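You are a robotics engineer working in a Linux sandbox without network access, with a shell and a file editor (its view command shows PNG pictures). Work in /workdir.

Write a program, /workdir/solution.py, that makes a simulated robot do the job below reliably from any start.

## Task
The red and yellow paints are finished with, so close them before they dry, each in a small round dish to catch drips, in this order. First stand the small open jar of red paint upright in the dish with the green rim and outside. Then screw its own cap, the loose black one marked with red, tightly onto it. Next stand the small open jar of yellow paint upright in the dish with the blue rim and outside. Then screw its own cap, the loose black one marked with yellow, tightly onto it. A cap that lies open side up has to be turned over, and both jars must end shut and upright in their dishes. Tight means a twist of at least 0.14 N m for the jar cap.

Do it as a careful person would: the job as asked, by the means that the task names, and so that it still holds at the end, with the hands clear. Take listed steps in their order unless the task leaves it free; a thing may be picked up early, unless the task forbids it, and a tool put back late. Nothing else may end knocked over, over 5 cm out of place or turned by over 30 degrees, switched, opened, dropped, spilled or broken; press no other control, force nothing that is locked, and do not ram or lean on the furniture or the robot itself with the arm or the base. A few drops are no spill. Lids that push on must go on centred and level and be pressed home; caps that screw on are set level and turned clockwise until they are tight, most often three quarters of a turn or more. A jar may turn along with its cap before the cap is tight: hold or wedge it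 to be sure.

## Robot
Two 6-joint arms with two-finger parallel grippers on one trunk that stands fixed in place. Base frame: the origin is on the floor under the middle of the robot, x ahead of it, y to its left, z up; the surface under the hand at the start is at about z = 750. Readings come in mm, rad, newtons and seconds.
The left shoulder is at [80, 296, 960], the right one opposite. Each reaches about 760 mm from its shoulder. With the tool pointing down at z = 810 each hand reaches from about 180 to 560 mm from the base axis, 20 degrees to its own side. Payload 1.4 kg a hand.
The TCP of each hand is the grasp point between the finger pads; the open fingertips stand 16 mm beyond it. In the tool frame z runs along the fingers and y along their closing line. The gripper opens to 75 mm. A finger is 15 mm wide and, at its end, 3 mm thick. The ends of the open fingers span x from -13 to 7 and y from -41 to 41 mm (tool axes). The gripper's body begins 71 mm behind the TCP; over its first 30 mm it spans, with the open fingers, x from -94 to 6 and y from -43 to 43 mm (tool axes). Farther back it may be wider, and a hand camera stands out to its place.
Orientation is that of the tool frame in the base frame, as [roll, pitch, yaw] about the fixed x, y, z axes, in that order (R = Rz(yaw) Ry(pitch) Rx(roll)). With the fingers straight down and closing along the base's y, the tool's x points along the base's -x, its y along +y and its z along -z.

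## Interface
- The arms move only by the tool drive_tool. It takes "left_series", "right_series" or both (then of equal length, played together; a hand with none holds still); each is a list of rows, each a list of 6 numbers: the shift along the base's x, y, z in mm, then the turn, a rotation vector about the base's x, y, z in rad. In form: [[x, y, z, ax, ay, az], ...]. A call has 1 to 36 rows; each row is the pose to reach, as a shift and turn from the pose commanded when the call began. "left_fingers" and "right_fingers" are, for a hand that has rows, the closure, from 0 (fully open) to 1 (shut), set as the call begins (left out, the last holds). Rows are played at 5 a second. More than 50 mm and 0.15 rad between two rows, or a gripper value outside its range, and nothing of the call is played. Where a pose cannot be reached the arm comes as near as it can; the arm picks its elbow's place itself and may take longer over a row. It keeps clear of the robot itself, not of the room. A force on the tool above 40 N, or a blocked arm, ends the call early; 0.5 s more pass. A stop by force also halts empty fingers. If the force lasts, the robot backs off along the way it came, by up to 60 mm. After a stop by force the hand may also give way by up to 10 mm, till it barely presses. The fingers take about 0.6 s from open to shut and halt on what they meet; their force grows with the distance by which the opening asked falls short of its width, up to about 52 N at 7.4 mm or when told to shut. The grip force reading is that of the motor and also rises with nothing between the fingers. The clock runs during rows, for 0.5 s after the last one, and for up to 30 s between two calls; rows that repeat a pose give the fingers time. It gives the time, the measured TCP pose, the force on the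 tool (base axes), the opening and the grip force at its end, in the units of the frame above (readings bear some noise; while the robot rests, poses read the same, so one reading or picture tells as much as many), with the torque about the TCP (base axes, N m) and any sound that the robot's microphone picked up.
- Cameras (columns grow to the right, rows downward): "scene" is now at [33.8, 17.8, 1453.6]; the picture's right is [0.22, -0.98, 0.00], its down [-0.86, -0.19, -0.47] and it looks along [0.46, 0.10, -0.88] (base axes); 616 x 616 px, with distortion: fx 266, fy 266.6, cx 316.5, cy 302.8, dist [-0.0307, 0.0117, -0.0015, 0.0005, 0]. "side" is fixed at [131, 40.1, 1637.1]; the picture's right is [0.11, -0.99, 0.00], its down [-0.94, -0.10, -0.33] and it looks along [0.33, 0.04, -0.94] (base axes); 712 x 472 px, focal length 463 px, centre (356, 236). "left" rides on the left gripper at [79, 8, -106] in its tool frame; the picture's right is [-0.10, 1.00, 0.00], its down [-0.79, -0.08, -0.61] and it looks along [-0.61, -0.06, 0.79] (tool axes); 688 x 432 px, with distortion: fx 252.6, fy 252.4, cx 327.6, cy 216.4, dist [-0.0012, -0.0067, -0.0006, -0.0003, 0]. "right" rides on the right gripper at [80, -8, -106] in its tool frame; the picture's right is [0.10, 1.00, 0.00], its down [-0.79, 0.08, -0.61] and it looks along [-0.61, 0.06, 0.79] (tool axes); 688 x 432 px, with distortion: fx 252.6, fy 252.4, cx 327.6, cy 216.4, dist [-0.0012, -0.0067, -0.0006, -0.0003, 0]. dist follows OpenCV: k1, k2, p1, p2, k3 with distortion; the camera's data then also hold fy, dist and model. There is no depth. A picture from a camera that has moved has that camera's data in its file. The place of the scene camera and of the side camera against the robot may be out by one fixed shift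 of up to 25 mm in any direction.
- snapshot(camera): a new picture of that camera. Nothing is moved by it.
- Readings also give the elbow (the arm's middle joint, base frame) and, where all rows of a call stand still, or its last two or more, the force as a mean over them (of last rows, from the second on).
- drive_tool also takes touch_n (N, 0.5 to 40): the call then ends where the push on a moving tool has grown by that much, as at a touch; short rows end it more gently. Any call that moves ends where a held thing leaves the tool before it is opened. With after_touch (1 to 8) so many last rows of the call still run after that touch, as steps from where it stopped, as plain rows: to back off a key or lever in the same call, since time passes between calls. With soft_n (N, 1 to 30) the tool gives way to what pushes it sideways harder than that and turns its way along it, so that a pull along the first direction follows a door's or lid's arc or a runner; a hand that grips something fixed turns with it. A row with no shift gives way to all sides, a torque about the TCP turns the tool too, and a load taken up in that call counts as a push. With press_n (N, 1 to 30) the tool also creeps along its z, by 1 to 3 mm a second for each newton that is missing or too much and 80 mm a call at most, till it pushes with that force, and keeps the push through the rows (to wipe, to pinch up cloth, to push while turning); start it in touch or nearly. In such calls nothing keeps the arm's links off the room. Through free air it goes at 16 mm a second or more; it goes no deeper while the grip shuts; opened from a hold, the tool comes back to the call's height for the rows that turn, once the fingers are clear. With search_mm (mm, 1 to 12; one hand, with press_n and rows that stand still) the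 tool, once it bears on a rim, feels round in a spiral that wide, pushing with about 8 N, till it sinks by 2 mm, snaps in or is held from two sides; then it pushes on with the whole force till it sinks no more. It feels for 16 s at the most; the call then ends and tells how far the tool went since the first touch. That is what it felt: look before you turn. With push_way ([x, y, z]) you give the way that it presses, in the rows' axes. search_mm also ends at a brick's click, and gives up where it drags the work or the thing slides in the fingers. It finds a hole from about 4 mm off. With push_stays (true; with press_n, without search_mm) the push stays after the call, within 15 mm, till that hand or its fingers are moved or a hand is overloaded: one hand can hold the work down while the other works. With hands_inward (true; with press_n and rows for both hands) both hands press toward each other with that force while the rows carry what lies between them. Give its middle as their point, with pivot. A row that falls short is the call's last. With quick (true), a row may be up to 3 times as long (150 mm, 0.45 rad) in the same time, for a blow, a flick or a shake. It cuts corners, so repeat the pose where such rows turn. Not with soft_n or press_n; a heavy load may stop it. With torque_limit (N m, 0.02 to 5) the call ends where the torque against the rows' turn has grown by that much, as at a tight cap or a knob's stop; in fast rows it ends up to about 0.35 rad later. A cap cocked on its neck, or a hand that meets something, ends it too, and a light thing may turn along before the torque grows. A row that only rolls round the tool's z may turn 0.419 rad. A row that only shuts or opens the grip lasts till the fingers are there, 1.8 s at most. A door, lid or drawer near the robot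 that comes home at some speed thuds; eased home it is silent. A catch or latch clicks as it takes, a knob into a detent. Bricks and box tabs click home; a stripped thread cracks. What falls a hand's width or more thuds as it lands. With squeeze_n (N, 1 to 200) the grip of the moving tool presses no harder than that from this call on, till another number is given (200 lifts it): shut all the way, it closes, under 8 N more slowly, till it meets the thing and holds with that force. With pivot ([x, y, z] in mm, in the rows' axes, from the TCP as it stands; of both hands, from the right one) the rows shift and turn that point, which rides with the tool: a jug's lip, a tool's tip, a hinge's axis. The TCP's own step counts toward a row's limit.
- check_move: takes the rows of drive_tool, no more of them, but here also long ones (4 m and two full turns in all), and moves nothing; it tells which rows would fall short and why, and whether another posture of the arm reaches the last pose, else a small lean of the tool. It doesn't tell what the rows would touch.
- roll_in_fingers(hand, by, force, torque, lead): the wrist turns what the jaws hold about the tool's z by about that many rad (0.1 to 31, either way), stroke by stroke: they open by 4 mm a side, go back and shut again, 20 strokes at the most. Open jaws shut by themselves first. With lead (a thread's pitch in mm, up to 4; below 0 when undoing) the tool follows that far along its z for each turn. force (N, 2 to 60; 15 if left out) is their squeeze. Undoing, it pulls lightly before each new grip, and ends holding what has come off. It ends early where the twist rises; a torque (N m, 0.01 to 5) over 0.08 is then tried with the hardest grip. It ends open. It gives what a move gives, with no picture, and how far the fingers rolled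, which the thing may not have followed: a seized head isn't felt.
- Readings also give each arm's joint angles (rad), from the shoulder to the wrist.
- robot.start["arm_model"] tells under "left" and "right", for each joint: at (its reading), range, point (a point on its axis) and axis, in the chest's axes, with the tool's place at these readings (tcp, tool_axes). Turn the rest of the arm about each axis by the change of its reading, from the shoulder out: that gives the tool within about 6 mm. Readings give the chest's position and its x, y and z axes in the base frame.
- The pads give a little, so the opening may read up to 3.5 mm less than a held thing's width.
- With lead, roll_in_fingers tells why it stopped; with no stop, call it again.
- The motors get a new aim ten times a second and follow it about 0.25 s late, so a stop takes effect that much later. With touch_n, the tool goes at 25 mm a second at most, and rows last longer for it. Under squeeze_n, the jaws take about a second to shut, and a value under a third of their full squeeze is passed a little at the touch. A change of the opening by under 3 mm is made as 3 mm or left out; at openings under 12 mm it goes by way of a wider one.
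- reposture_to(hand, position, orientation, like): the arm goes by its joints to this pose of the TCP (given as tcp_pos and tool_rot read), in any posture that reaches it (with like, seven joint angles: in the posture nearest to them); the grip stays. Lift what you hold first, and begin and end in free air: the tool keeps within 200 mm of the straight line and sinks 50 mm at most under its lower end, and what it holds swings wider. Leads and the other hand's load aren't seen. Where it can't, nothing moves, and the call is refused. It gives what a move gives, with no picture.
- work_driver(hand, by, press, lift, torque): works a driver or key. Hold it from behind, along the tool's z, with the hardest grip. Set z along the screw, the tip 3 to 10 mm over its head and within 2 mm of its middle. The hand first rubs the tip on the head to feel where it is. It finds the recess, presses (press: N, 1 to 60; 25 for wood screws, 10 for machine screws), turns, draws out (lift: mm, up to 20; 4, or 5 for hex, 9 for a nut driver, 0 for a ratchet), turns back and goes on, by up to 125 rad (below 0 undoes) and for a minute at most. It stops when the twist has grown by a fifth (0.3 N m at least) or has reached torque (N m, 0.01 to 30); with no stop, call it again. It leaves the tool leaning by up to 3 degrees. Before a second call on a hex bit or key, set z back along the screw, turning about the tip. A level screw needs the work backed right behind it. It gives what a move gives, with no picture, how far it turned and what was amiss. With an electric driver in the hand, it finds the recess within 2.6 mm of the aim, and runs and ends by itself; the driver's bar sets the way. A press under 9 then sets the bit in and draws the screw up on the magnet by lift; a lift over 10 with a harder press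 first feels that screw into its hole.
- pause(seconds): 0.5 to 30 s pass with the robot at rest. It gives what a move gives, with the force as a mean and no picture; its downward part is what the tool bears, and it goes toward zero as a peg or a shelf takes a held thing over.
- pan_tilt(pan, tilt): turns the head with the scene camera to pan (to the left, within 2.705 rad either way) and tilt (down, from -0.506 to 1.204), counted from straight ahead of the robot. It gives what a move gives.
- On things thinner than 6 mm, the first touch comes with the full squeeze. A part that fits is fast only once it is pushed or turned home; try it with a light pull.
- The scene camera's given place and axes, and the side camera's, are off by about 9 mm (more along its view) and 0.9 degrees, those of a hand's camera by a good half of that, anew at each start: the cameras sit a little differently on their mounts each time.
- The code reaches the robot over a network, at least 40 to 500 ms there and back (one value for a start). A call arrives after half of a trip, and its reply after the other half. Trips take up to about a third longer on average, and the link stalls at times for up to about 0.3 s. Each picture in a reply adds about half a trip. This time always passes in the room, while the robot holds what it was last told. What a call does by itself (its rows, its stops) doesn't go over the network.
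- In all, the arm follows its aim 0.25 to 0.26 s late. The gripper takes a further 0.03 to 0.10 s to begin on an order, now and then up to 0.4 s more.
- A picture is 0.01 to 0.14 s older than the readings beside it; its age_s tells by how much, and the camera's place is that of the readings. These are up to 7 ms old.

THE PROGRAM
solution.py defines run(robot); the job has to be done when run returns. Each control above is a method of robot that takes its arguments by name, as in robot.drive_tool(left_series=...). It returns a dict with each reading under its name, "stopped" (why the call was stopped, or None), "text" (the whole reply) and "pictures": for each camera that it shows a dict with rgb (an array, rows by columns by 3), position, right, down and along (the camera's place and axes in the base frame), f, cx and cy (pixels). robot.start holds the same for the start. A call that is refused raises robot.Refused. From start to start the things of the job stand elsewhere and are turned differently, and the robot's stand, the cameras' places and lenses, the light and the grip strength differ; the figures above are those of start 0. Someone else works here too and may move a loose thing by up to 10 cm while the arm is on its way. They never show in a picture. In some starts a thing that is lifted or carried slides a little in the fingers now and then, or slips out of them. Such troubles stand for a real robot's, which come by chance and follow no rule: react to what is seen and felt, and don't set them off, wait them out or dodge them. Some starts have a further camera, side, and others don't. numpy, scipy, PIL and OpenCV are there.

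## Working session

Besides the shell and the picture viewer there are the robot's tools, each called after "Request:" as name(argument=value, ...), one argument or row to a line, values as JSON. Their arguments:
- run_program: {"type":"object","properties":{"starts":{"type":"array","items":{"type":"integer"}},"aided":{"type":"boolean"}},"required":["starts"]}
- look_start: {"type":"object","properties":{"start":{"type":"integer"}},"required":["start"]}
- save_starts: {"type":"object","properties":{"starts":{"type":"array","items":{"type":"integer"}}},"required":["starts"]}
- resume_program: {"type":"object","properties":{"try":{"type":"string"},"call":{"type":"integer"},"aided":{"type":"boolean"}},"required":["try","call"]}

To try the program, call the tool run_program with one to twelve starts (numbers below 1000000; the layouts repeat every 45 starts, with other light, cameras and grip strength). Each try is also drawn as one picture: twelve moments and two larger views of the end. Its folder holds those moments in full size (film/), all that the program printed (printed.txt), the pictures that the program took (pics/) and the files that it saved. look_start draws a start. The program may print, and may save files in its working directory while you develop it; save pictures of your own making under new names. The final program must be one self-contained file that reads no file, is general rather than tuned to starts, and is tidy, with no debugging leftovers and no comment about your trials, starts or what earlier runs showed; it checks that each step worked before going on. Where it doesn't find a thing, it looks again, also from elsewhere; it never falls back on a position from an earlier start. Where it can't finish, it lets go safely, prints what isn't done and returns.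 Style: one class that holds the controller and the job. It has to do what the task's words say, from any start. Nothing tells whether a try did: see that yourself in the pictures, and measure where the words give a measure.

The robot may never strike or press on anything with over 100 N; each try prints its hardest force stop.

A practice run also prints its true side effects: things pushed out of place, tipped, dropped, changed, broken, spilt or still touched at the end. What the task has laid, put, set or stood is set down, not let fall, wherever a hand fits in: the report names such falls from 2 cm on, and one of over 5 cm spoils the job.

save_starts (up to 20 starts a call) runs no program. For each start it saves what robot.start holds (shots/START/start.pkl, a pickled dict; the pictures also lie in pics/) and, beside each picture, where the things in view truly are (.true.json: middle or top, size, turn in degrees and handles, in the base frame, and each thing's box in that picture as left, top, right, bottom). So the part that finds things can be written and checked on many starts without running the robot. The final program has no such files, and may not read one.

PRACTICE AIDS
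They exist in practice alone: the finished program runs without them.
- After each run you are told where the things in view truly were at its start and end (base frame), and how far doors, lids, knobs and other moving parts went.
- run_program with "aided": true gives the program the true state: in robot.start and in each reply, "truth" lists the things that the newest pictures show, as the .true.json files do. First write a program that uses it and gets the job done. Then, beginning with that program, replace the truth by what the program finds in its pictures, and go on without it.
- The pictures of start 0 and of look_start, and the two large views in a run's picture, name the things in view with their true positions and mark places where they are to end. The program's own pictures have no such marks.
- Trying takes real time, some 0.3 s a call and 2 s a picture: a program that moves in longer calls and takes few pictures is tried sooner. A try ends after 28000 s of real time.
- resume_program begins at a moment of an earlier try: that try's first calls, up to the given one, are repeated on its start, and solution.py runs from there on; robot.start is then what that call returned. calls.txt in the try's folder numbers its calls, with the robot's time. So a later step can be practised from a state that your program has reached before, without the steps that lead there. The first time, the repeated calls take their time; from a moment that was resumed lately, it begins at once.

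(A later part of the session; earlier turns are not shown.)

```bash
cd /workdir && cat src/dev.py pk.py vd.py py lg.sh blob.py; ls runs; ls runs/025_start1
```

```text
import copy, pickle, time, traceback
np.set_printoptions(precision=2, suppress=True, linewidth=190)
class Dev(PaintCloser):
    def __init__(self, robot):
        self.logf=open('dev.txt','w'); self.views=[]; self.trk=[]; self.tag=''
        if 'BLOB' in globals():
            import base64,zlib
            vars(self).update(pickle.loads(zlib.decompress(base64.b64decode(BLOB))));self.robot=robot;self.reading=dict(robot.start);self.reading.setdefault('time',0)
            for a in self.arms.values(): vars(a).setdefault('strain',np.zeros(6))
        else: super().__init__(robot)
    def truth(self,near=None):
        T=self.last.get('truth') or [];out=[]
        for t in T:
            s=str(t)
            m=t['centre']
            if near is None or m is None or np.linalg.norm(np.array(m)[:2]-near[:2])<40: out.append('%s %s y%d t%d'%(t['name'][-4:],[int(x) for x in m],t['yaw'],t['tilt']))
        self.say('   TRUTH',' | '.join(out))
    def rel(self,hand,near):
        T=self.robot.snapshot(camera=hand).get('truth') or [];o={}
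        for t in T:
            if np.linalg.norm(np.array(t['centre'])[:2]-near[:2])<35: o[t['name'][-3:]]=t
        if 'jar' in o and 'cap' in o:
            self.say('   TRUTH REL %d'%((o['cap']['yaw']-o['jar']['yaw']+180)%360-180),' '.join('%s %s y%d t%d'%(k,','.join(str(int(x)) for x in t['centre']),t['yaw'],t['tilt']) for k,t in sorted(o.items())))
    def note(self,tag,ref=None):
        hs=[h for h in SIDE if self.arms[h].load]
        if not hs: return self.say(tag)
        h=hs[0];A=self.arms[h];r=self.reading;p,R=self.pose(h)
        self.say(' ',tag,self.load_foot(h)-(TABLE*UP if ref is None else ref),'hd %.1f'%np.degrees(self.heading(h)),'tilt',np.degrees((R@A.load.axis)[:2]).round(1),'F',r[h+'_contact_force'],'roll %d'%((A.aim-A.strain-A.joints)[5]*1000),A.width,self.reltxt() if tag in('before','after') else '')
    def reltxt(self):
        v=self.views[-1];o={}
        if not self.arms[v.camera].load: return ''
        near=self.load_foot(v.camera)
        for t in v.truth or []:
            if t['centre'] is not None and np.linalg.norm(np.array(t['centre'])[:2]-near[:2])<35: o[t['name'][-3:]]=t
        if 'jar' in o and 'cap' in o:
            v.rel=o['cap']['yaw']-o['jar']['yaw']
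            return 'v%d REL %d '%(len(self.views)-1,(v.rel+180)%360-180)+' '.join('%s %s y%d t%d'%(k[0],','.join(str(int(x)) for x in t['centre']),t['yaw'],t['tilt']) for k,t in sorted(o.items()))
        return ''
    def say(self,*a):
        print('%6.1f'%self.reading['time'],*a,file=self.logf,flush=True)
    def take(self,camera):
        rb=self.robot
        class W:
            def snapshot(s,camera):
                self.last=rb.snapshot(camera=camera);return self.last
        self.robot=W()
        try: v=super().take(camera)
        finally: self.robot=rb
        v.truth=self.last.get('truth'); self.pack(); self.views.append(v); v.tag=self.tag; v.time=self.reading['time']; v.prior=(v.p,v.R)
        if camera in SIDE: v.mount=self.arms[camera].mount; v.width=self.arms[camera].width; v.load=copy.deepcopy(self.arms[camera].load)
        return v
    def look(self,hand):
        v=super().look(hand)
        self.say('  look',len(self.views)-1,hand,'spots',len(v.rays),v.agree,'d',(v.p+130*v.R[:,2])-(v.prior[0]+130*v.prior[1][:,2]),np.degrees(turn_between(v.R,v.prior[1])))
        return v
    def send(self,hand,aims,**o):
        try: super().send(hand,aims,**o)
        finally:
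            r=self.reading;a=self.arms[hand]
            self.trk.append(dict(t=r['time'],hand=hand,tag=self.tag,aim=a.aim.copy(),q=a.joints.copy(),pose=self.pose(hand),F=r[hand+'_contact_force'],T=r[hand+'_ft_torque'],w=a.width,gf=r[hand+'_gripper_force'],J=self.chain(hand,a.joints)[2]))
            extra=[l for l in r['text'].split('\n') if not l.startswith(('time','left','right','chest','head'))]
            if extra: self.say('  TEXT',extra)
    def pack(self,all=False):
        for k,v in enumerate(self.views):
            if isinstance(v,dict) or (not all and (self.scene_pose is None or k>len(self.views)-14)): continue
            d=dict(vars(v)); d['rgb']=cv2.imencode('.png',np.round(v.rgb).astype(np.uint8))[1]; d['maps']=None; d['free']=np.packbits(v.free>0.5); self.views[k]=d
    def dump(self):
        self.pack(True)
        pickle.dump(dict(views=self.views,trk=self.trk,state={k:v for k,v in vars(self).items() if k not in('robot','logf','views','trk','reading','last')}),open('dump.pkl','wb'))
def devrun(robot,f):
    d=Dev(robot)
    try: f(d)
    except Exception: d.say(traceback.format_exc()); print(traceback.format_exc()[-600:])
    finally: d.dump()
def wrapcall(n):
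    def g(self,*a,**k):
        t=time.process_time();old=self.tag;self.tag=n
        try:
            r=getattr(PaintCloser,n)(self,*a,**k)
            self.say(n,[x for x in a if isinstance(x,(str,tuple,float,np.ndarray)) and np.size(x)<9],'->',r if not hasattr(r,'rgb') else '','cpu %.1f'%(time.process_time()-t))
            return r
        finally: self.tag=old
    setattr(Dev,n,g)
for n in('plan_grip','refind','pick','lower','set_down','hand_over','plan_screwing','sight_cap','find_within','put_on','screw','stand_in_dish'): wrapcall(n)
from vd import *
import re,vd
def raw(run,st):
    D=pickle.load(open(glob.glob(f'/workdir/runs/{int(run):03d}_start{st}/dump.pkl')[0],'rb'));return D
def unpack(d):
    v=SimpleNamespace(**d);v.rgb=cv2.imdecode(v.rgb,1).astype(np.float32);v.free=np.unpackbits(v.free)[:v.rgb.shape[0]*v.rgb.shape[1]].reshape(v.rgb.shape[:2]).astype(np.float32);return v
def refinds(run,st):
    k=None
    for l in open(glob.glob(f'/workdir/runs/{run:03d}_start{st}/dev.txt')[0]):
        m=re.search(r'look (\d+)',l)
        if m:k=int(m.group(1))
        m=re.search(r"refind \[\('(\w+)', '(\w+)'\)\] -> \[(.*?)\]",l)
        if m: yield k,(m.group(1),m.group(2)),np.array(m.group(3).split(),float)
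if __name__=='__main__':
  ims=[]
  for st in (0,1,2,10):
    D=raw(22,st);out={}
    for k,n,foot in refinds(22,st):
        d=D['views'][k]
        if n[0]!='jar' or not d['load']:continue
        R=d['R']@d['mount'][1].T;p=d['p']-R@d['mount'][0];L=d['load'];cap=p+R@(L.foot+6*L.axis)
        T={t['name'][-3:]:np.array(t['centre'],float) for t in d['truth'] if np.linalg.norm(np.array(t['centre'])[:2]-foot[:2])<30}
        if 'cap' in T and 'jar' in T:
            e=((T['cap']-T['jar'])-(cap-foot-18*UP))@R
            if n not in out:
                v=unpack(d);ims.append(crop(v,foot+50*UP,70,3.2,[(foot+ring(NECK_R,36,count=36),(0,255,0)),(foot+ring(MOUTH_R,36,count=36),(0,255,255)),(foot+ring(JAR_R,0),(0,0,255)),(p+(L.foot+ring(CAP_R,0))@R.T,(255,0,255)),(p+(L.foot+ring(LABEL_R,-CAP_H))@R.T,(255,255,0))]))
            out.setdefault(n,[]).append(np.r_[e,L.foot])
    for n,e in out.items(): print(st,n,len(e),np.mean(e,0),np.std(e,0)[:3],[np.mean(e[i:i+12],0)[:3] for i in range(0,len(e),12)])
  mont(ims,'v/a.png',4,1)
import sys,os,pickle,glob,time
sys.path.insert(0,'/workdir')
_c=os.getcwd();os.chdir('/tmp')
from solution import *
os.chdir(_c)
from mont import mont
from kin import load
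def dump(run,st='*'):
    D=pickle.load(open(glob.glob(f'/workdir/runs/{int(run):03d}_start{st}/dump.pkl')[0],'rb'))
    V=[]
    for d in D['views']:
        v=SimpleNamespace(**d);v.rgb=cv2.imdecode(v.rgb,1).astype(np.float32);v.free=np.unpackbits(v.free)[:v.rgb.shape[0]*v.rgb.shape[1]].reshape(v.rgb.shape[:2]).astype(np.float32);V.append(v)
    c=PaintCloser.__new__(PaintCloser);vars(c).update(D['state']);c.V=V;c.trk=D['trk']
    return c
def u8(a): return np.clip(a,0,255).astype(np.uint8)
def orthoview(v,xs=(150,850),ys=(-480,480),step=1.0,z=TABLE):
    g=table_grid(step,xs,ys)+(z-TABLE)*UP
    return u8(sample(v.rgb,project(v,g)))[::-1,::-1].copy()
def crop(v,pt,half=60,scale=3,marks=()):
    c=project(v,np.array(pt,float)) if len(pt)==3 else np.array(pt,float)
    M=np.float32([[scale,0,-(c[0]-half)*scale],[0,scale,-(c[1]-half)*scale]])
    im=cv2.warpAffine(u8(v.rgb),M,(int(2*half*scale),)*2,flags=cv2.INTER_CUBIC)
    for P,col in marks:
        for q in project(v,P): cv2.circle(im,tuple(np.round((M@np.r_[q,1])*16).astype(int).tolist()),12,col,-1,cv2.LINE_AA,4)
    return im[::-1,::-1] if v.camera in SIDE else im
if __name__=='__main__':
    c=dump(sys.argv[1],sys.argv[2]);idx=list(eval(sys.argv[3]));cols=int(sys.argv[4]);sc=float(sys.argv[5])
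    mont([u8(c.V[i].rgb)[::-1,::-1] if c.V[i].camera in SIDE else u8(c.V[i].rgb) for i in idx],'/workdir/v/a.png',cols,sc,[f"{i} {c.V[i].camera} {c.V[i].tag}" for i in idx])
#!/bin/bash
cd /workdir; PYTHONPATH=/workdir:$PYTHONPATH python3 "$@"
#!/bin/bash
cut -c1-260 runs/$1/dev.txt | grep -v "^ *File\|^  *[~a-z]\| grip " | sed -E 's/^ *[0-9.]+ +TRUTH(.*)/    > \1/' | tr -s ' ' | awk '/^ >/{printf "%s",$0;next}{printf "\n%s",$0}'; echo
import sys,pickle,glob,base64,zlib
D=pickle.load(open(glob.glob(f'/workdir/runs/{int(sys.argv[1]):03d}_*{sys.argv[2]}*/dump.pkl')[0],'rb'))
open('/workdir/blob_.py','w').write('BLOB=%r\n'%base64.b64encode(zlib.compress(pickle.dumps(D['state']))))
002_start1
003_start0
004_start10
005_start0
005_start10
006_start0
007_start0
008_start0
008_start10
009_start0
009_start10
010_start0
011_start0
011_start10
012_start0
013_start0
014_start0
016_start0
017_start0
018_start0
019_start0
020_start0
021_start0
021_start1
021_start10
021_start2
022_start0
022_start1
022_start10
022_start2
023_start0
024_start0
025_start0
025_start1
025_start2
025_start3
calls.txt
dev.txt
dump.pkl
film
film.png
pics
printed.txt
solution.py
```

```bash
cd /workdir && grep -v "look\|find_within" runs/025_start3/dev.txt | cut -c1-230 | head -150
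```

```text
  64.0 plan_grip [('jar', 'red'), (0, 15, 25, 35, 40, 45, 50), ('dish', 'green')] -> ['right', np.float64(0.08647616139864439), np.float64(0.6981317007977318)] cpu 4.4
 101.0 refind [('jar', 'red')] -> [540.67 -22.97 750.  ] cpu 0.0
 106.0 refind [('jar', 'red')] -> [542.34 -22.24 750.  ] cpu 0.0
 111.1 pick [('jar', 'red'), 'right', np.float64(0.08647616139864439), np.float64(0.6981317007977318)] -> None cpu 0.3
 117.9 refind [('dish', 'green')] -> [399.61  87.52 750.  ] cpu 0.0
 140.0 lower ['right', array([399.61,  87.52, 758.  ])] -> 758.0162184373353 cpu 0.1
 144.9 refind [('jar', 'red')] -> [400.61  88.86 758.  ] cpu 0.0
 144.9 stand_in_dish [('jar', 'red'), ('dish', 'green')] -> None cpu 6.1
 144.9 plan_screwing [('jar', 'red'), ('dish', 'green')] -> namespace(hand='left', lean=np.float64(0.0), first=np.float64(0.8412213056350903), last=np.float64(-1.9513054975558368)) cpu 0.7
 144.9 plan_grip [('cap', 'red'), (30, 35, 40, 45)] -> ['left', np.float64(-0.4087228508048494), np.float64(0.5235987755982988)] cpu 2.1
 160.7 refind [('cap', 'red')] -> [520.63 100.33 750.  ] cpu 0.0
 163.4 refind [('cap', 'red')] -> [520.28 100.48 750.  ] cpu 0.0
 170.7 pick [('cap', 'red'), 'left', np.float64(-0.4087228508048494), np.float64(0.5235987755982988)] -> None cpu 0.3
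 205.6 hand_over ['left'] -> right cpu 1.3
 246.8 lower ['right', array([300.,  50., 750.])] -> 750.782601350034 cpu 0.1
 251.7 refind [('cap', 'red')] -> [301.04  48.75 750.  ] cpu 0.0
 251.7 set_down ['right'] ->  cpu 1.2
 251.7 plan_grip [('cap', 'red')] -> ['left', np.float64(-0.8063260738796122), np.float64(0.0)] cpu 0.0
 264.2 refind [('cap', 'red')] -> [300.92  49.5  750.  ] cpu 0.0
 266.9 refind [('cap', 'red')] -> [300.86  49.47 750.  ] cpu 0.0
 273.0 pick [('cap', 'red'), 'left', np.float64(-0.8063260738796122), np.float64(0.0)] -> None cpu 0.4
 273.0 sight_cap [] -> 1.1858541225631418 cpu 0.0
 285.9 sight_cap [] -> 0.08333333333333331 cpu 0.0
 285.9 refind [('jar', 'red')] -> [401.22  88.35 758.  ] cpu 0.0
 289.9   above [-3.71 -3.44  8.71] hd 48.1 tilt [-12.8 -14.2] F [0.4, 0.4, 1.4] roll 10 31.3 
 295.5   down [ 2.41 -0.23 -5.76] hd 47.9 tilt [-0.1  0.4] F [1.6, -1.0, 5.0] roll -2 31.3 
 295.5 put_on [('cap', 'red'), ('jar', 'red')] -> None cpu 1.6
 295.5 sight_cap [] -> 0.04166666666666662 cpu 0.0
 295.5   before [404.05  87.91  38.17] hd 47.9 tilt [-0.2  0.4] F [1.6, -1.0, 5.0] roll -2 31.3 v29 REL -15 c 400,93,794 y-61 t0 i 395,91,765 y-127 t0 j 400,93,776 y-46 t0
 304.6   turned [402.78  85.81  37.  ] hd -111.6 tilt [-0.6  0.4] F [3.3, -2.2, 4.0] roll -8 31.3 
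 305.9   after [402.03  88.45  38.32] hd -111.8 tilt [-0.4 -0. ] F [0.5, -0.5, -2.6] roll -2 31.3 v30 REL -158 c 396,92,793 y139 t0 i 395,91,765 y-127 t0 j 396,92,776 y-63 t0
 317.4 sight_cap [] -> 1.76235716521305 cpu 0.0
 325.0 sight_cap [] -> 0.4876958296133182 cpu 0.0
 325.0   before [403.9   86.35  36.73] hd 48.1 tilt [-0.   0.1] F [2.2, -1.3, 0.8] roll -2 31.3 v32 REL -158 c 398,90,793 y139 t0 i 395,91,765 y-127 t0 j 398,90,776 y-63 t0
 334.0   turned [400.19  84.82  34.76] hd -111.6 tilt [-0.   0.6] F [4.2, -2.8, 3.9] roll -11 31.3 
 335.3   after [400.38  89.03  36.45] hd -111.7 tilt [0.1 0. ] F [-1.6, 0.2, -0.2] roll -4 31.3 v33 REL 61 c 394,92,792 y-21 t0 i 395,91,765 y-128 t0 j 394,92,777 y-82 t0
 347.0 sight_cap [] -> 3.262263188510564 cpu 0.0
 358.3 sight_cap [] -> 0.7095577652469341 cpu 0.0
 358.3   before [401.21  86.53  35.31] hd 48.2 tilt [-0.  0.] F [-0.4, -0.5, 1.3] roll -3 31.3 v35 REL 62 c 396,90,792 y-20 t0 i 395,91,765 y-128 t0 j 396,90,776 y-82 t0
 367.4   turned [397.41  87.86  34.83] hd -111.6 tilt [ 0.4 -0.1] F [3.3, -1.2, 3.8] roll -9 31.3 
 368.6   after [398.65  88.31  36.39] hd -111.6 tilt [ 0.1 -0.1] F [-1.1, 0.6, -2.1] roll -7 31.3 v36 REL 46 c 394,93,792 y180 t0 i 395,91,765 y-128 t0 j 394,93,777 y134 t0
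 377.5 sight_cap [] -> 3.2018332422396867 cpu 0.0
 381.4 sight_cap [] -> 0.6194195311382718 cpu 0.0
 381.4   before [399.47  86.14  35.07] hd -8.8 tilt [-0.   0.1] F [-0.8, 0.4, 1.8] roll 0 31.3 v38 REL 46 c 394,90,791 y180 t0 i 395,91,765 y-128 t0 j 394,90,776 y134 t0
 383.0   press [398.26  88.25  30.83] hd -8.8 tilt [ 0.6 -0.5] F [-2.1, -0.8, 29.1] roll 0 31.3 
 384.3   press 28.8 [397.06  88.62  29.69] hd -8.8 tilt [ 0.8 -0.7] F [0.0, 0.0, 31.0] roll 0 31.3 
 387.7   turned [393.74  86.93  29.29] hd -53.0 tilt [1.3 0.2] F [0.6, -1.0, 29.0] roll -22 31.3 
 389.3   after [400.37  84.69  36.72] hd -54.0 tilt [-0.3  0.3] F [0.1, 1.0, -1.5] roll -8 31.3 v39 REL 22 c 396,89,792 y135 t0 i 395,91,765 y-128 t0 j 396,89,777 y113 t0
 395.6 sight_cap [] -> 2.4083910027697377 cpu 0.0
 399.5 sight_cap [] -> 0.3435921354681387 cpu 0.0
 399.5   before [401.43  85.04  35.29] hd -9.3 tilt [-0.1 -0.2] F [2.1, -0.6, 0.2] roll 7 31.3 v41 REL 22 c 396,89,791 y135 t0 i 395,91,765 y-128 t0 j 396,89,776 y113 t0
 401.1   press [400.07  86.94  32.03] hd -9.1 tilt [-0.4 -0.5] F [2.0, -1.3, 24.7] roll 3 31.3 
 402.4   press 31.1 [397.52  88.21  26.6 ] hd -9.2 tilt [ 1.  -1.2] F [-1.2, 0.5, 33.7] roll 4 31.3 
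 406.0   turned [393.96  88.54  26.77] hd -53.0 tilt [ 1.7 -0.4] F [2.9, -0.9, 32.8] roll -21 31.3 
 407.6   after [401.41  86.43  36.12] hd -54.1 tilt [-0.1  0. ] F [-0.8, 1.1, -3.0] roll -3 31.3 v42 REL 21 c 397,91,792 y90 t0 i 395,91,765 y-129 t0 j 397,91,776 y69 t0
 412.7 refind [('cap', 'red')] -> [401.04  88.31 785.  ] cpu 0.0
 412.7 screw [('cap', 'red'), ('jar', 'red'), ('dish', 'green')] -> None cpu 1.4
 412.7 plan_grip [('jar', 'yellow'), (0, 15, 25, 35, 40, 45, 50), ('dish', 'blue')] -> ['right', np.float64(0.12122335031833786), np.float64(0.6981317007977318)] cpu 3.8
 428.7 refind [('jar', 'yellow')] -> [606.9  -22.43 750.  ] cpu 0.0
 431.2 refind [('jar', 'yellow')] -> [607.21 -22.18 750.  ] cpu 0.1
 436.4 pick [('jar', 'yellow'), 'right', np.float64(0.12122335031833786), np.float64(0.6981317007977318)] -> None cpu 0.4
 443.5 refind [('dish', 'blue')] -> [350.98 -47.09 750.  ] cpu 0.1
 461.2 lower ['right', array([350.98, -47.09, 758.  ])] -> 757.2172508653961 cpu 0.1
 466.1 refind [('jar', 'yellow')] -> [356.64 -42.34 758.  ] cpu 0.0
 466.1 stand_in_dish [('jar', 'yellow'), ('dish', 'blue')] -> None cpu 5.6
 466.1 plan_screwing [('jar', 'yellow'), ('dish', 'blue')] -> namespace(hand='right', lean=np.float64(0.0), first=np.float64(2.1116264365712354), last=np.float64(-0.6809003666196917)) cpu 0.4
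 466.1 plan_grip [('cap', 'yellow'), (30, 35, 40, 45)] -> ['left', np.float64(-0.2615625576832653), np.float64(0.6108652381980153)] cpu 2.4
 480.6 refind [('cap', 'yellow')] -> [614.47  98.68 750.  ] cpu 0.0
 484.8 refind [('cap', 'yellow')] -> [614.75  99.52 750.  ] cpu 0.0
 489.5 pick [('cap', 'yellow'), 'left', np.float64(-0.2615625576832653), np.float64(0.6108652381980153)] -> None cpu 0.3
 523.3 hand_over ['left'] -> right cpu 1.4
 563.1 lower ['right', array([300.,  50., 750.])] -> 747.7868297970475 cpu 0.1
 568.0 refind [('cap', 'yellow')] -> [302.07  49.85 750.  ] cpu 0.1
 568.0 set_down ['right'] ->  cpu 1.2
 568.0 plan_grip [('cap', 'yellow')] -> ['right', np.float64(0.9656942200435323), np.float64(0.0)] cpu 0.1
 569.9 refind [('cap', 'yellow')] -> [302.    49.83 750.  ] cpu 0.1
 572.8 refind [('cap', 'yellow')] -> [302.02  49.72 750.  ] cpu 0.1
 577.5 pick [('cap', 'yellow'), 'right', np.float64(0.9656942200435323), np.float64(0.0)] -> None cpu 0.4
 577.5 sight_cap [] -> 0.6521864934374381 cpu 0.0
 585.8 sight_cap [] -> 0.18633899812498236 cpu 0.0
 585.8 refind [('jar', 'yellow')] -> [357.19 -42.17 758.  ] cpu 0.0
 589.5   above [ 2.5  -4.35  8.03] hd 121.0 tilt [ 10.  -16.4] F [-2.4, 0.2, 0.9] roll -4 31.3 
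 595.1   down [-0.76  2.56 -1.18] hd 120.7 tilt [-0.6  0.1] F [1.4, 0.2, 5.9] roll 1 31.3 
 599.2 sight_cap [] -> 0.058925565098878925 cpu 0.0
 599.2 refind [('jar', 'yellow')] -> [358.56 -40.4  758.  ] cpu 0.1
 607.1   above [ 2.64 -4.14  8.77] hd 121.1 tilt [  9.9 -16.8] F [2.2, 2.2, -1.8] roll 0 31.3 
 612.8   down [-0.62  2.19 -1.38] hd 121.1 tilt [-0.5  0.2] F [2.9, 3.6, 7.1] roll 7 31.3 
 618.9 sight_cap [] -> 0.0 cpu 0.0
 618.9 refind [('jar', 'yellow')] -> [360.  -38.9 758. ] cpu 0.0
 622.6   above [ 2.79 -4.84  8.26] hd 120.7 tilt [  9.8 -16.6] F [-0.6, 0.7, 0.8] roll -6 31.3 
 628.3   down [-1.53  1.93 -0.69] hd 121.0 tilt [-0.3  0.1] F [-2.4, -2.1, 5.7] roll 5 31.3 
 632.3 sight_cap [] -> 0.08333333333333336 cpu 0.0
 632.3 refind [('jar', 'yellow')] -> [360.9  -37.97 758.  ] cpu 0.1
 639.9   above [ 2.45 -4.01  9.35] hd 121.4 tilt [ 10.  -16.6] F [-2.1, -2.2, -0.2] roll 2 31.3 
 645.6   down [-1.71  1.76 -1.14] hd 121.1 tilt [-0.3  0.2] F [-1.0, -1.4, 6.7] roll 5 31.3 
 647.6   SETBACK the yellow cap does not go onto its jar [359.5  -35.85  56.74] hd 121.0 tilt [-0.3  0.3] F [-1.5, -0.2, -2.7] roll 5 31.3 
 672.1 lower ['right', array([290.,  40., 750.])] -> 749.8466361920317 cpu 0.1
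 677.0 refind [('cap', 'yellow')] -> [290.32  38.14 750.  ] cpu 0.0
 677.0 set_down ['right'] ->  cpu 1.1
 745.0 plan_screwing [('jar', 'yellow'), ('dish', 'blue')] -> namespace(hand='right', lean=np.float64(0.0), first=np.float64(2.110922045320915), last=np.float64(-0.6816047578700122)) cpu 0.4
 745.0 plan_grip [('cap', 'yellow'), (30, 35, 40, 45)] -> ['right', np.float64(0.9731753786665861), np.float64(0.5235987755982988)] cpu 0.3
 763.0 refind [('cap', 'yellow')] -> [290.28  38.09 750.  ] cpu 0.0
 763.0 plan_grip [('cap', 'yellow')] -> ['right', np.float64(0.9730586286027397), np.float64(0.0)] cpu 0.0
 767.6 refind [('cap', 'yellow')] -> [290.27  38.18 750.  ] cpu 0.0
 773.0 refind [('cap', 'yellow')] -> [290.28  38.15 750.  ] cpu 0.0
 781.3 pick [('cap', 'yellow'), 'right', np.float64(0.9730586286027397), np.float64(0.0)] -> None cpu 0.2
 781.3 sight_cap [] -> 1.4006446928309668 cpu 0.0
 789.7 sight_cap [] -> 0.12499999999999979 cpu 0.0
 789.7 refind [('jar', 'yellow')] -> [360.76 -37.63 758.  ] cpu 0.0
 793.4   above [ 2.75 -4.79  8.17] hd 121.0 tilt [  9.9 -16.5] F [-0.6, -0.4, 1.8] roll -2 31.3 
 799.0   down [-1.43  0.42 -1.39] hd 120.8 tilt [ 0. -0.] F [0.3, -0.2, 6.3] roll 6 31.3 
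 803.1 sight_cap [] -> 0.0 cpu 0.0
 803.1 refind [('jar', 'yellow')] -> [360.83 -37.66 758.  ] cpu 0.0
 811.0   above [ 2.88 -3.58  8.74] hd 121.0 tilt [ 10.2 -16.9] F [-3.7, -2.7, 0.5] roll -1 31.3 
 816.6   down [-0.88  1.4  -1.49] hd 120.6 tilt [-0.2  0.1] F [-0.9, 0.1, 6.4] roll 0 31.3 
 821.7 sight_cap [] -> 0.0 cpu 0.0
 821.7 refind [('jar', 'yellow')] -> [360.82 -37.57 758.  ] cpu 0.0
 825.5   above [ 2.21 -3.68  7.8 ] hd 120.9 tilt [ 10.  -16.9] F [-1.4, 0.4, 2.0] roll -4 31.3 
 831.1   down [-0.37  1.34 -1.16] hd 120.7 tilt [-0.5  0.3] F [1.0, 0.6, 6.7] roll 0 31.3 
 836.2 sight_cap [] -> 0.0 cpu 0.0
 836.2 refind [('jar', 'yellow')] -> [360.69 -37.5  758.  ] cpu 0.0
 839.9   above [ 2.09 -4.18  8.1 ] hd 120.8 tilt [ 10.  -16.7] F [-0.5, 0.6, 1.4] roll -7 31.3 
 845.6   down [-0.96  0.31 -1.48] hd 120.7 tilt [-0.3  0.5] F [1.1, 0.7, 7.4] roll 0 31.3 
 847.6   SETBACK the yellow cap does not go onto its jar [360.28 -36.92  57.71] hd 120.7 tilt [-0.4  0.5] F [0.2, 0.5, -2.7] roll 1 31.3 
 870.8 lower ['right', array([270.,  20., 750.])] -> 748.7474997111175 cpu 0.1
 875.7 refind [('cap', 'yellow')] -> [270.34  18.26 750.  ] cpu 0.0
 875.7 set_down ['right'] ->  cpu 0.9
 943.0 plan_screwing [('jar', 'yellow'), ('dish', 'blue')] -> namespace(hand='right', lean=np.float64(0.0), first=np.float64(2.110950652389246), last=np.float64(-0.6815761508016812)) cpu 0.4
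 943.0 plan_grip [('cap', 'yellow'), (30, 35, 40, 45)] -> ['right', np.float64(0.9866376265664668), np.float64(0.5235987755982988)] cpu 0.2
 959.9 refind [('cap', 'yellow')] -> [270.47  18.38 750.  ] cpu 0.0
 959.9 plan_grip [('cap', 'yellow')] -> ['right', np.float64(0.9868956726398541), np.float64(0.0)] cpu 0.0
 964.4 refind [('cap', 'yellow')] -> [270.41  18.41 750.  ] cpu 0.0
 967.1 refind [('cap', 'yellow')] -> [269.41  18.38 750.  ] cpu 0.0
 972.8 pick [('cap', 'yellow'), 'right', np.float64(0.9868956726398541), np.float64(0.0)] -> None cpu 0.3
 972.8 sight_cap [] -> 0.7371585838730879 cpu 0.0
 980.9 sight_cap [] -> 0.18633899812498234 cpu 0.0
 980.9 refind [('jar', 'yellow')] -> [360.84 -37.79 758.  ] cpu 0.0
 984.6   above [ 2.74 -4.88  8.18] hd 120.7 tilt [  9.8 -16.3] F [0.2, 0.8, 1.9] roll -8 31.3 
 990.3   down [-1.71  1.03 -0.8 ] hd 120.9 tilt [-0.2  0.3] F [-2.0, -3.0, 6.5] roll 3 31.3 
 994.3 sight_cap [] -> 0.04166666666666668 cpu 0.0
 994.3 refind [('jar', 'yellow')] -> [361.   -37.75 758.  ] cpu 0.0
 998.0   above [ 2.82 -3.67  8.7 ] hd 120.7 tilt [  9.7 -16.8] F [0.3, 0.7, 1.0] roll -10 31.3 
1003.7   down [-1.05  1.22 -0.71] hd 120.7 tilt [-0.5  0.6] F [1.7, 2.1, 7.8] roll -2 31.3 
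1007.8 sight_cap [] -> 0.058925565098878904 cpu 0.0
1007.8 refind [('jar', 'yellow')] -> [361.04 -37.76 758.  ] cpu 0.0
1011.5   above [ 2.23 -4.25  8.2 ] hd 120.8 tilt [ 10.  -16.4] F [-1.7, -1.0, 2.2] roll -9 31.3 
1017.1   down [-1.18  1.52 -0.71] hd 120.7 tilt [-0.5  0.3] F [2.1, 0.9, 7.3] roll -3 31.3 
1024.3 sight_cap [] -> 0.04166666666666662 cpu 0.0
1024.3 refind [('jar', 'yellow')] -> [360.79 -37.65 758.  ] cpu 0.0
1028.0   above [ 2.49 -4.39  8.93] hd 120.7 tilt [  9.7 -16.5] F [0.4, 0.2, 0.7] roll -10 31.3 
```

```bash
cd /workdir && for s in 0 1 2; do echo == $s; grep  "REL\|press\|turned" runs/025_start$s/dev.txt | cut -c1-230 | head -60; done
```

```text
== 0
 276.4   before [332.32 179.19  38.22] hd 55.5 tilt [ 0.2 -0.2] F [0.5, -0.9, 6.7] roll -4 31.3 v29 REL -8 c 325,183,794 y-55 t0 i 322,179,765 y91 t0 j 325,183,776 y-47 t0
 285.5   turned [330.31 176.85  36.53] hd -103.9 tilt [ 0.4 -0. ] F [3.8, -0.7, 2.6] roll -9 31.3 
 286.7   after [329.   176.96  37.59] hd -104.4 tilt [0.1 0.1] F [1.3, -0.1, -1.6] roll -3 31.3 v30 REL -151 c 322,180,793 y146 t0 i 322,179,765 y91 t0 j 322,180,777 y-63 t0
 308.3   before [330.52 176.48  36.17] hd 56.2 tilt [-0.1 -0. ] F [1.7, 0.2, 0.9] roll 0 31.3 v32 REL -151 c 323,180,793 y146 t0 i 322,179,765 y91 t0 j 323,180,776 y-63 t0
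 317.4   turned [328.43 174.99  34.33] hd -103.7 tilt [0.2 0.2] F [1.5, 0.1, 4.4] roll -8 31.3 
 318.6   after [327.98 176.2   36.17] hd -104.1 tilt [ 0.2 -0.4] F [-0.9, 0.7, -0.1] roll -3 31.3 v33 REL 60 c 321,180,793 y-15 t0 i 322,179,765 y91 t0 j 321,180,777 y-75 t0
 334.2   before [328.36 177.81  35.71] hd 56.1 tilt [ 0.1 -0.2] F [0.9, -1.0, 1.0] roll 2 31.0 v35 REL 61 c 320,181,791 y-15 t0 i 322,179,765 y91 t0 j 320,181,776 y-76 t0
 343.2   turned [329.27 176.99  34.76] hd -103.6 tilt [0.5 0. ] F [2.5, -1.1, 4.0] roll -7 31.0 
 344.5   after [328.93 176.96  35.51] hd -103.9 tilt [-0.1 -0.2] F [2.1, -0.8, -0.2] roll -7 31.0 v36 REL 54 c 322,181,792 y-175 t0 i 322,179,765 y91 t0 j 322,181,776 y131 t0
 357.0   before [330.98 178.7   34.76] hd -1.3 tilt [ 0.  -0.1] F [2.2, -2.4, -0.6] roll 1 31.0 v38 REL 53 c 322,181,791 y-176 t0 i 322,179,765 y91 t0 j 322,181,776 y131 t0
 358.6   press [330.76 180.05  33.44] hd -1.3 tilt [ 0.  -0.2] F [0.4, -1.0, 25.7] roll 2 31.0 
 359.8   press 29.9 [329.08 180.48  31.32] hd -1.4 tilt [ 0.5 -0.5] F [0.0, 0.3, 28.9] roll 2 31.0 
 363.3   turned [324.72 180.81  29.81] hd -44.8 tilt [ 1.6 -0.1] F [2.0, -0.2, 31.3] roll -27 31.0 
 364.7   after [330.25 179.48  34.7 ] hd -46.2 tilt [ 0.3 -0.3] F [-1.7, 0.1, -1.4] roll -8 31.0 v39 REL 29 c 322,183,791 y139 t0 i 322,179,765 y91 t0 j 322,183,776 y110 t0
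 375.2   before [331.85 181.57  35.04] hd -1.7 tilt [-0.1 -0.2] F [-1.1, -0.7, 0.0] roll -6 31.3 v41 REL 29 c 323,184,791 y139 t0 i 322,179,765 y91 t0 j 323,184,776 y110 t0
 376.8   press [332.22 182.57  33.71] hd -1.9 tilt [-0.2 -0.4] F [-2.4, -0.9, 24.7] roll -2 31.3 
 378.0   press 31.1 [330.   183.62  30.82] hd -1.8 tilt [ 0.5 -0.6] F [-2.1, -0.3, 30.0] roll -1 31.3 
 381.4   turned [323.58 184.22  29.86] hd -45.0 tilt [1.6 0.1] F [1.5, 1.2, 31.1] roll -25 31.3 
 382.8   after [330.88 181.8   35.11] hd -46.2 tilt [-0.   0.3] F [0.8, -0.7, -0.2] roll -10 31.3 v42 REL 29 c 323,186,791 y95 t0 i 322,179,765 y90 t0 j 323,186,776 y66 t0
 717.4   before [397.21  28.67  37.97] hd 40.8 tilt [-0.  -0.1] F [-0.5, -0.1, 2.5] roll -5 31.3 v78 REL 84 c 392,34,794 y81 t0 i 392,32,765 y177 t0 j 392,34,776 y-3 t0
 726.5   turned [395.85  27.15  36.8 ] hd -118.7 tilt [ 0.3 -0. ] F [3.5, -1.7, 4.0] roll -14 31.3 
 727.7   after [395.35  27.12  38.17] hd -119.0 tilt [-0.2 -0.4] F [0.2, 1.1, -0.9] roll -14 31.3 v79 REL -55 c 391,33,793 y-78 t1 i 392,32,765 y176 t0 j 391,33,776 y-23 t1
 749.4   before [397.61  27.5   36.64] hd 41.2 tilt [-0.2  0. ] F [2.9, -1.3, -0.2] roll 5 31.0 v81 REL -56 c 392,33,793 y-79 t0 i 392,32,765 y176 t0 j 392,33,776 y-23 t0
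 758.5   turned [395.88  25.22  35.31] hd -118.8 tilt [ 0.3 -0. ] F [2.1, -1.7, 4.2] roll -13 31.0 
 759.7   after [396.94  27.84  36.62] hd -118.8 tilt [-0.1 -0.2] F [2.3, -1.8, -0.1] roll -10 31.0 v82 REL 178 c 392,33,792 y121 t1 i 392,32,765 y176 t0 j 392,33,776 y-57 t1
 777.5   before [397.8   28.48  35.49] hd 41.2 tilt [-0.1 -0. ] F [4.4, -2.6, 0.2] roll 2 30.7 v84 REL 178 c 392,33,792 y121 t0 i 392,32,765 y176 t0 j 392,33,776 y-57 t0
 786.5   turned [395.47  25.91  34.81] hd -118.6 tilt [-0.1  0.3] F [2.9, -1.2, 3.9] roll -18 30.7 
 787.7   after [395.4   27.92  36.94] hd -119.1 tilt [0.3 0.1] F [0.2, -0.1, -1.4] roll -7 30.7 v85 REL 147 c 391,34,793 y-39 t0 i 392,32,765 y176 t0 j 391,34,777 y174 t0
 800.2   before [397.02  28.55  35.03] hd -16.6 tilt [-0.1 -0. ] F [1.8, -2.6, 0.1] roll 4 30.7 v87 REL 147 c 392,34,791 y-39 t0 i 392,32,765 y176 t0 j 392,34,776 y174 t0
 801.9   press [396.81  29.61  31.81] hd -16.7 tilt [-0.  -0.7] F [-1.7, 0.2, 26.1] roll 3 30.7 
 803.1   press 29.4 [393.97  32.    26.66] hd -16.7 tilt [ 0.6 -1.1] F [1.1, -0.7, 30.0] roll 3 30.7 
 806.5   turned [390.68  31.68  26.54] hd -60.4 tilt [ 1.4 -0.8] F [2.1, -1.2, 30.5] roll -25 30.7 
 808.1   after [395.34  28.19  35.37] hd -61.1 tilt [0.3 0. ] F [2.3, -1.8, -1.5] roll -14 30.7 v88 REL 131 c 391,36,791 y-83 t0 i 392,32,765 y176 t0 j 391,36,776 y146 t0
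 818.2   before [397.54  29.44  34.96] hd -16.4 tilt [-0.1 -0.2] F [5.2, -3.7, 0.0] roll 1 31.3 v90 REL 132 c 392,35,791 y-83 t0 i 392,32,765 y176 t0 j 392,35,776 y145 t0
 819.9   press [397.54  31.04  31.51] hd -16.4 tilt [ 0.1 -0.6] F [-2.4, 0.9, 26.0] roll 2 31.3 
 821.1   press 29.5 [393.64  32.12  27.14] hd -16.7 tilt [ 0.8 -1.1] F [2.6, -1.1, 30.6] roll 3 31.3 
 824.5   turned [391.49  35.81  26.35] hd -60.2 tilt [ 1.5 -1. ] F [2.8, 0.2, 31.5] roll -23 31.3 
 826.1   after [395.89  30.88  35.38] hd -61.3 tilt [-0.  -0.8] F [1.7, 0.1, -1.8] roll -13 31.3 v91 REL 131 c 391,39,791 y-128 t1 i 392,32,765 y175 t0 j 391,39,776 y101 t1
== 1
 286.9   before [415.85  96.34  37.55] hd 49.5 tilt [-0.2 -0.3] F [2.1, -1.0, 4.7] roll 0 30.8 v29 REL 7 c 412,113,794 y-75 t0 i 406,112,765 y51 t0 j 412,113,776 y-82 t0
 296.2   turned [412.21  95.29  36.27] hd -110.1 tilt [0.4 0.6] F [1.1, -0.1, 3.7] roll -6 30.8 
 297.5   after [409.86  98.56  37.41] hd -110.4 tilt [ 0.8 -0.2] F [0.2, -1.0, -2.3] roll -2 30.8 v30 REL -136 c 406,116,793 y125 t1 i 406,112,765 y50 t0 j 406,116,777 y-99 t1
 314.8   before [410.81  99.41  37.28] hd 49.7 tilt [-0.1 -0. ] F [-0.6, -1.3, 0.9] roll -1 31.1 v32 REL -136 c 407,116,793 y125 t0 i 406,112,765 y50 t0 j 407,116,776 y-99 t0
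 324.1   turned [410.    97.46  35.02] hd -109.9 tilt [0.4 0.2] F [0.5, 1.9, 4.7] roll -8 31.1 
 325.3   after [407.65  97.12  36.31] hd -110.4 tilt [ 0.5 -0.1] F [1.2, -0.4, -2.3] roll -4 31.1 v33 REL 73 c 405,115,792 y-35 t0 i 406,112,765 y50 t0 j 405,115,776 y-108 t0
 341.5   before [408.15  97.65  36.03] hd 50.1 tilt [ 0.  -0.2] F [4.3, -2.7, -0.5] roll 2 31.4 v35 REL 73 c 404,115,791 y-35 t0 i 406,112,765 y50 t0 j 404,115,776 y-108 t0
 350.8   turned [409.01  94.54  35.07] hd -110.1 tilt [-0.1  0.4] F [1.6, -0.4, 4.4] roll -7 31.4 
 352.1   after [406.87  94.94  36.  ] hd -110.2 tilt [ 0.1 -0. ] F [-3.4, 3.4, 0.0] roll -9 31.4 v36 REL 69 c 404,112,792 y165 t0 i 406,112,765 y50 t0 j 404,112,776 y96 t0
 366.1   before [408.97  97.25  35.44] hd -7.3 tilt [-0.1 -0. ] F [-2.4, 0.1, 0.4] roll -1 31.4 v38 REL 69 c 404,113,792 y165 t0 i 406,112,765 y50 t0 j 404,113,777 y96 t0
 367.8   press [408.55  98.36  31.9 ] hd -7.4 tilt [-0.4 -0.3] F [-0.1, -0.8, 26.2] roll 0 31.4 
 369.1   press 29.3 [406.07  99.82  27.73] hd -7.4 tilt [ 0.5 -0.5] F [-1.1, 0.4, 29.0] roll 0 31.4 
 372.6   turned [402.49  98.54  27.2 ] hd -51.3 tilt [1.2 0.1] F [0.3, 0.5, 30.1] roll -26 31.4 
 374.3   after [405.61  97.82  35.1 ] hd -52.7 tilt [ 0.4 -0. ] F [-1.1, 0.4, -3.7] roll -6 31.4 v39 REL 44 c 402,116,792 y120 t1 i 406,112,765 y50 t0 j 401,116,777 y76 t1
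 386.2   before [405.29 100.12  36.09] hd -8.2 tilt [-0.   0.1] F [-2.6, 0.8, 0.8] roll 1 30.8 v41 REL 44 c 402,116,791 y120 t0 i 406,112,765 y50 t0 j 402,116,776 y76 t0
 388.0   press [403.67 101.7   32.39] hd -8.1 tilt [ 0.4 -0.4] F [-2.4, 0.5, 28.9] roll 0 30.8 
 389.2   press 28.8 [401.86 103.07  30.08] hd -8.2 tilt [ 0.9 -0.5] F [-0.8, 0.1, 30.2] roll 2 30.8 
 392.8   turned [399.17 104.39  30.13] hd -51.4 tilt [ 1.5 -0.5] F [2.8, -1.2, 29.8] roll -17 30.8 
 394.4   after [408.13  98.86  38.03] hd -52.5 tilt [-0.4  0.1] F [0.9, 0.4, -1.5] roll -5 30.8 v42 REL 44 c 405,116,793 y76 t1 i 406,112,765 y49 t0 j 405,116,778 y32 t1
== 2
 321.9   before [397.68  79.44  37.38] hd 46.7 tilt [0.1 0.3] F [3.2, -0.8, 3.7] roll -4 30.9 v29 REL -28 c 394,82,794 y-79 t1 i 392,81,765 y-169 t0 j 394,82,776 y-51 t0
 332.0   turned [396.84  79.15  36.55] hd -113.1 tilt [-0.3  0. ] F [3.2, -1.6, 3.9] roll -2 30.9 
 333.5   after [393.97  81.04  37.28] hd -113.1 tilt [ 0.3 -0.3] F [0.4, -0.8, -0.7] roll -2 30.9 v30 REL -173 c 390,84,793 y121 t0 i 392,81,765 y-169 t0 j 390,84,776 y-66 t0
 352.7   before [395.07  81.45  36.71] hd 46.8 tilt [-0.1  0.1] F [4.5, -1.6, 0.4] roll -3 30.9 v32 REL -173 c 391,83,793 y122 t0 i 392,81,765 y-169 t0 j 391,83,776 y-65 t0
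 362.8   turned [394.49  80.34  35.35] hd -112.8 tilt [ 0.5 -0.1] F [2.6, -1.5, 4.1] roll -9 30.9 
 364.3   after [396.54  80.35  35.93] hd -113.2 tilt [ 0.1 -0.3] F [4.6, -3.0, -0.2] roll -2 30.9 v33 REL 36 c 392,83,791 y-38 t0 i 392,81,765 y-169 t0 j 392,83,776 y-74 t0
 384.4   before [396.19  80.54  34.99] hd 46.7 tilt [ 0.2 -0. ] F [0.4, -0.5, 0.9] roll -2 31.3 v35 REL 36 c 393,83,791 y-38 t0 i 392,81,765 y-169 t0 j 393,83,776 y-74 t0
 394.5   turned [394.3   78.33  34.93] hd -112.6 tilt [0.2 0.1] F [0.6, -0.7, 3.8] roll -12 31.3 
 396.0   after [395.33  79.32  35.88] hd -113.2 tilt [-0.  -0.3] F [-0.6, -0.1, -1.3] roll -3 31.3 v36 REL 32 c 391,81,792 y162 t0 i 392,81,765 y-169 t0 j 391,81,776 y130 t0
 410.8   before [396.42  80.31  34.79] hd -10.4 tilt [0.1 0.1] F [2.7, -1.6, 0.6] roll 1 31.3 v38 REL 32 c 391,82,791 y162 t0 i 392,81,765 y-169 t0 j 391,82,776 y130 t0
 413.1   press [395.91  81.94  31.13] hd -10.4 tilt [ 0.  -0.2] F [1.2, -0.4, 24.8] roll 2 31.3 
 414.6   press 31.0 [392.9   83.88  25.91] hd -10.5 tilt [ 0.9 -1. ] F [-0.9, -0.5, 30.8] roll 2 31.3 
 418.3   turned [389.7   82.68  26.  ] hd -54.1 tilt [ 2.  -0.1] F [-0.6, 0.9, 32.0] roll -23 31.3 
 420.3   after [397.11  80.11  36.72] hd -55.3 tilt [ 0.3 -0. ] F [-1.5, 0.8, -1.3] roll -5 31.3 v39 REL 9 c 392,83,793 y118 t0 i 392,81,765 y-170 t0 j 392,83,778 y109 t0
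 435.6   before [397.83  79.82  35.38] hd -10.5 tilt [0.1 0.2] F [-0.5, 0.1, 1.2] roll 2 30.6 v41 REL 9 c 394,81,791 y118 t0 i 392,81,765 y-170 t0 j 394,81,776 y109 t0
 437.9   press [395.61  82.59  30.83] hd -10.7 tilt [ 0.3 -0.4] F [-0.6, 0.0, 28.3] roll 3 30.6 
 439.4   press 28.8 [395.33  82.74  29.09] hd -10.7 tilt [ 0.6 -0.5] F [-0.6, 0.5, 31.0] roll 4 30.6 
 443.2   turned [391.47  83.97  28.28] hd -54.0 tilt [ 1.9 -0.2] F [0.2, 1.6, 29.6] roll -21 30.6 
 445.1   after [396.68  81.88  36.14] hd -55.1 tilt [ 0.3 -0.3] F [0.8, -0.2, -2.1] roll -9 30.6 v42 REL 9 c 392,84,791 y74 t1 i 392,81,765 y-170 t0 j 392,84,776 y65 t0
```

```bash
cd /workdir && grep -n "torque" t*.py src_old/*.py | cut -c1-220; grep -v "look\|find_within" runs/025_start3/dev.txt | cut -c1-230 | tail -n +151 | head -60; cat runs/025_start3/printed.txt
```

```text
t1.py:10:            tau=J.T@np.r_[np.array(d.reading[h+'_contact_force'])/1000,d.reading[h+'_ft_torque']]
t10.py:7:            d.say(tag,d.load_foot(h)-foot,'hd %.1f'%np.degrees(wrap(np.arctan2(-R[1,0],-R[0,0])-rad)),'tilt',np.degrees((R@UP)[:2]),'F',r[h+'_contact_force'],'T',r[h+'_ft_torque'],'lag',((A.aim-A.strain-A.joints
t10.py:26:            if lim: d.send=lambda hand,aims:snd(hand,aims,torque_limit=lim)
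t4.py:14:            d.say(tag,'foot',d.load_foot(h)-foot,'head %.1f'%np.degrees(wrap(np.arctan2(-R[1,0],-R[0,0])-rad)),'tilt',np.degrees((R@A.load.axis)[:2]),'F',r[h+'_contact_force'],'T',r[h+'_ft_torque'],'lag',((A.aim
t5.py:7:            d.say(tag,'foot',d.load_foot(h)-foot,'head %.1f'%np.degrees(wrap(np.arctan2(-R[1,0],-R[0,0])-rad)),'tilt',np.degrees((R@A.load.axis)[:2]),'F',r[h+'_contact_force'],'T',r[h+'_ft_torque'],'lag',((A.aim-
t7.py:12:            d.say(tag,'foot',d.load_foot(h)-foot,'head %.1f'%np.degrees(wrap(np.arctan2(-R[1,0],-R[0,0])-H)),'F',r[h+'_contact_force'],'T',r[h+'_ft_torque'],'Y F',r[Y+'_contact_force'],'T',r[Y+'_ft_torque'],'lag
t8.py:9:            d.say(tag,'foot',d.load_foot(h)-foot,'head %.1f'%np.degrees(wrap(np.arctan2(-R[1,0],-R[0,0])-H)),'F',r[h+'_contact_force'],'T',r[h+'_ft_torque'],'Y F',r[Y+'_contact_force'],'T',r[Y+'_ft_torque'],'lag'
t9.py:7:            d.say(tag,d.load_foot(h)-foot,'hd %.1f'%np.degrees(wrap(np.arctan2(-R[1,0],-R[0,0])-rad)),'tilt',np.degrees((R@UP)[:2]),'F',r[h+'_contact_force'],'T',r[h+'_ft_torque'],'lag',((A.aim-A.strain-A.joints)
src_old/dev.py:47:            self.trk.append(dict(t=r['time'],hand=hand,tag=self.tag,aim=a.aim.copy(),q=a.joints.copy(),pose=self.pose(hand),F=r[hand+'_contact_force'],T=r[hand+'_ft_torque'],w=a.width,gf=r[hand+'_grippe
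1033.7   down [-2.23  2.43 -6.5 ] hd 121.0 tilt [-0.   0.1] F [-1.2, -2.2, 4.1] roll 3 31.3 
1033.7 put_on [('cap', 'yellow'), ('jar', 'yellow')] -> None cpu 2.4
1033.7 sight_cap [] -> 0.058925565098878946 cpu 0.0
1033.7   before [360.3  -35.75  37.68] hd 121.0 tilt [0.1 0.2] F [-1.2, -2.2, 4.1] roll 6 31.3 v109 REL 118 c 358,-33,794 y60 t0 i 349,-43,765 y-83 t0 j 358,-33,776 y-58 t0
1042.8   turned [360.16 -37.8   36.78] hd -38.7 tilt [-0.1 -0.4] F [2.5, 2.4, 4.8] roll 10 31.3 
1044.0   after [356.37 -37.29  38.  ] hd -39.1 tilt [ 0.5 -0.2] F [2.5, 2.1, -1.8] roll 0 31.3 v110 REL -13 c 354,-36,793 y-100 t1 i 348,-43,765 y-85 t0 j 354,-36,776 y-87 t0
1055.8 sight_cap [] -> 3.078261594543979 cpu 0.0
1059.6 sight_cap [] -> 1.5297966458904844 cpu 0.0
1059.6   before [356.31 -36.84  36.59] hd 121.1 tilt [0.1 0.1] F [3.0, 3.0, 0.0] roll 0 31.3 v112 REL -13 c 355,-35,793 y-100 t0 i 348,-43,765 y-85 t0 j 355,-35,776 y-87 t0
1068.9   turned [353.87 -39.27  35.29] hd -38.8 tilt [-0.2 -0.2] F [0.8, 0.3, 2.9] roll 6 31.3 
1070.1   after [352.52 -38.26  38.23] hd -38.9 tilt [ 0.3 -0.1] F [0.7, 1.3, -3.1] roll 2 31.3 v113 REL -95 c 349,-36,794 y100 t0 i 348,-43,765 y-85 t0 j 349,-36,778 y-165 t0
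1081.9 sight_cap [] -> 6.910388717157829 cpu 0.0
1089.6 sight_cap [] -> 1.677050983124842 cpu 0.0
1089.6   before [351.89 -39.02  35.39] hd 120.5 tilt [ 0. -0.] F [-1.6, -1.7, 0.2] roll 2 30.9 v115 REL -94 c 349,-36,792 y100 t0 i 348,-43,765 y-85 t0 j 349,-36,776 y-166 t0
1098.7   turned [354.54 -41.55  34.49] hd -38.4 tilt [-0.1 -0.2] F [2.7, 2.7, 3.9] roll 14 30.9 
1100.0   after [352.14 -41.64  35.77] hd -39.1 tilt [ 0.4 -0.1] F [1.3, 0.9, -1.7] roll 0 30.9 v116 REL -179 c 349,-39,792 y-60 t1 i 348,-43,765 y-85 t0 j 349,-39,776 y119 t1
1108.6 sight_cap [] -> 4.021211122148261 cpu 0.0
1114.5 sight_cap [] -> 0.7660323462854259 cpu 0.0
1114.5   before [350.63 -43.07  35.07] hd 62.9 tilt [0. 0.] F [1.8, 2.6, -0.3] roll 0 31.1 v118 REL -178 c 348,-39,791 y-60 t0 i 348,-43,765 y-85 t0 j 348,-39,776 y118 t0
1116.1   press [349.2  -41.83  30.48] hd 62.9 tilt [ 0.4 -0.1] F [0.1, 0.1, 23.2] roll -1 31.1 
1117.4   press 33.1 [346.31 -44.55  24.62] hd 63.0 tilt [1.1 0.6] F [0.1, 2.3, 31.0] roll 0 31.1 
1120.8   turned [347.02 -46.81  24.72] hd 20.1 tilt [0.7 1.2] F [-2.1, 0.2, 32.3] roll 24 31.1 
1122.4   after [350.3  -43.08  38.07] hd 18.8 tilt [0.5 0. ] F [-2.0, -0.5, -0.9] roll 7 31.1 v119 REL 163 c 347,-39,794 y-104 t1 i 348,-43,765 y-85 t0 j 347,-39,779 y93 t1
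1128.7 sight_cap [] -> 2.6880651860482176 cpu 0.0
1132.5 sight_cap [] -> 0.6588078458684117 cpu 0.0
1132.5   before [349.54 -42.8   35.37] hd 63.1 tilt [-0.  0.] F [3.6, 3.1, 0.2] roll 2 31.3 v121 REL 163 c 348,-40,791 y-105 t0 i 348,-43,765 y-85 t0 j 348,-40,776 y92 t0
1134.2   press [348.07 -41.77  30.51] hd 63.1 tilt [0.2 0. ] F [-1.5, -1.2, 25.1] roll 0 31.3 
1135.4   press 30.6 [346.68 -44.78  26.35] hd 62.9 tilt [0.9 0.7] F [-2.0, -1.7, 29.7] roll 0 31.3 
1138.8   turned [345.5  -47.49  25.75] hd 19.7 tilt [0.6 1.2] F [-0.3, 0.4, 30.8] roll 19 31.3 
1140.4   after [347.51 -44.71  36.37] hd 18.5 tilt [0.6 0.1] F [-0.8, -1.1, -2.5] roll 6 31.3 v122 REL 163 c 344,-41,792 y-149 t1 i 348,-43,765 y-86 t0 j 344,-41,777 y48 t1
1145.5 refind [('cap', 'yellow')] -> [346.99 -44.13 785.  ] cpu 0.0
1145.5 screw [('cap', 'yellow'), ('jar', 'yellow'), ('dish', 'blue')] -> None cpu 1.0
The red paint is shut and stands in its dish.
Setback: the yellow cap does not go onto its jar.
Setback: the yellow cap does not go onto its jar.
The yellow paint is shut and stands in its dish.
```

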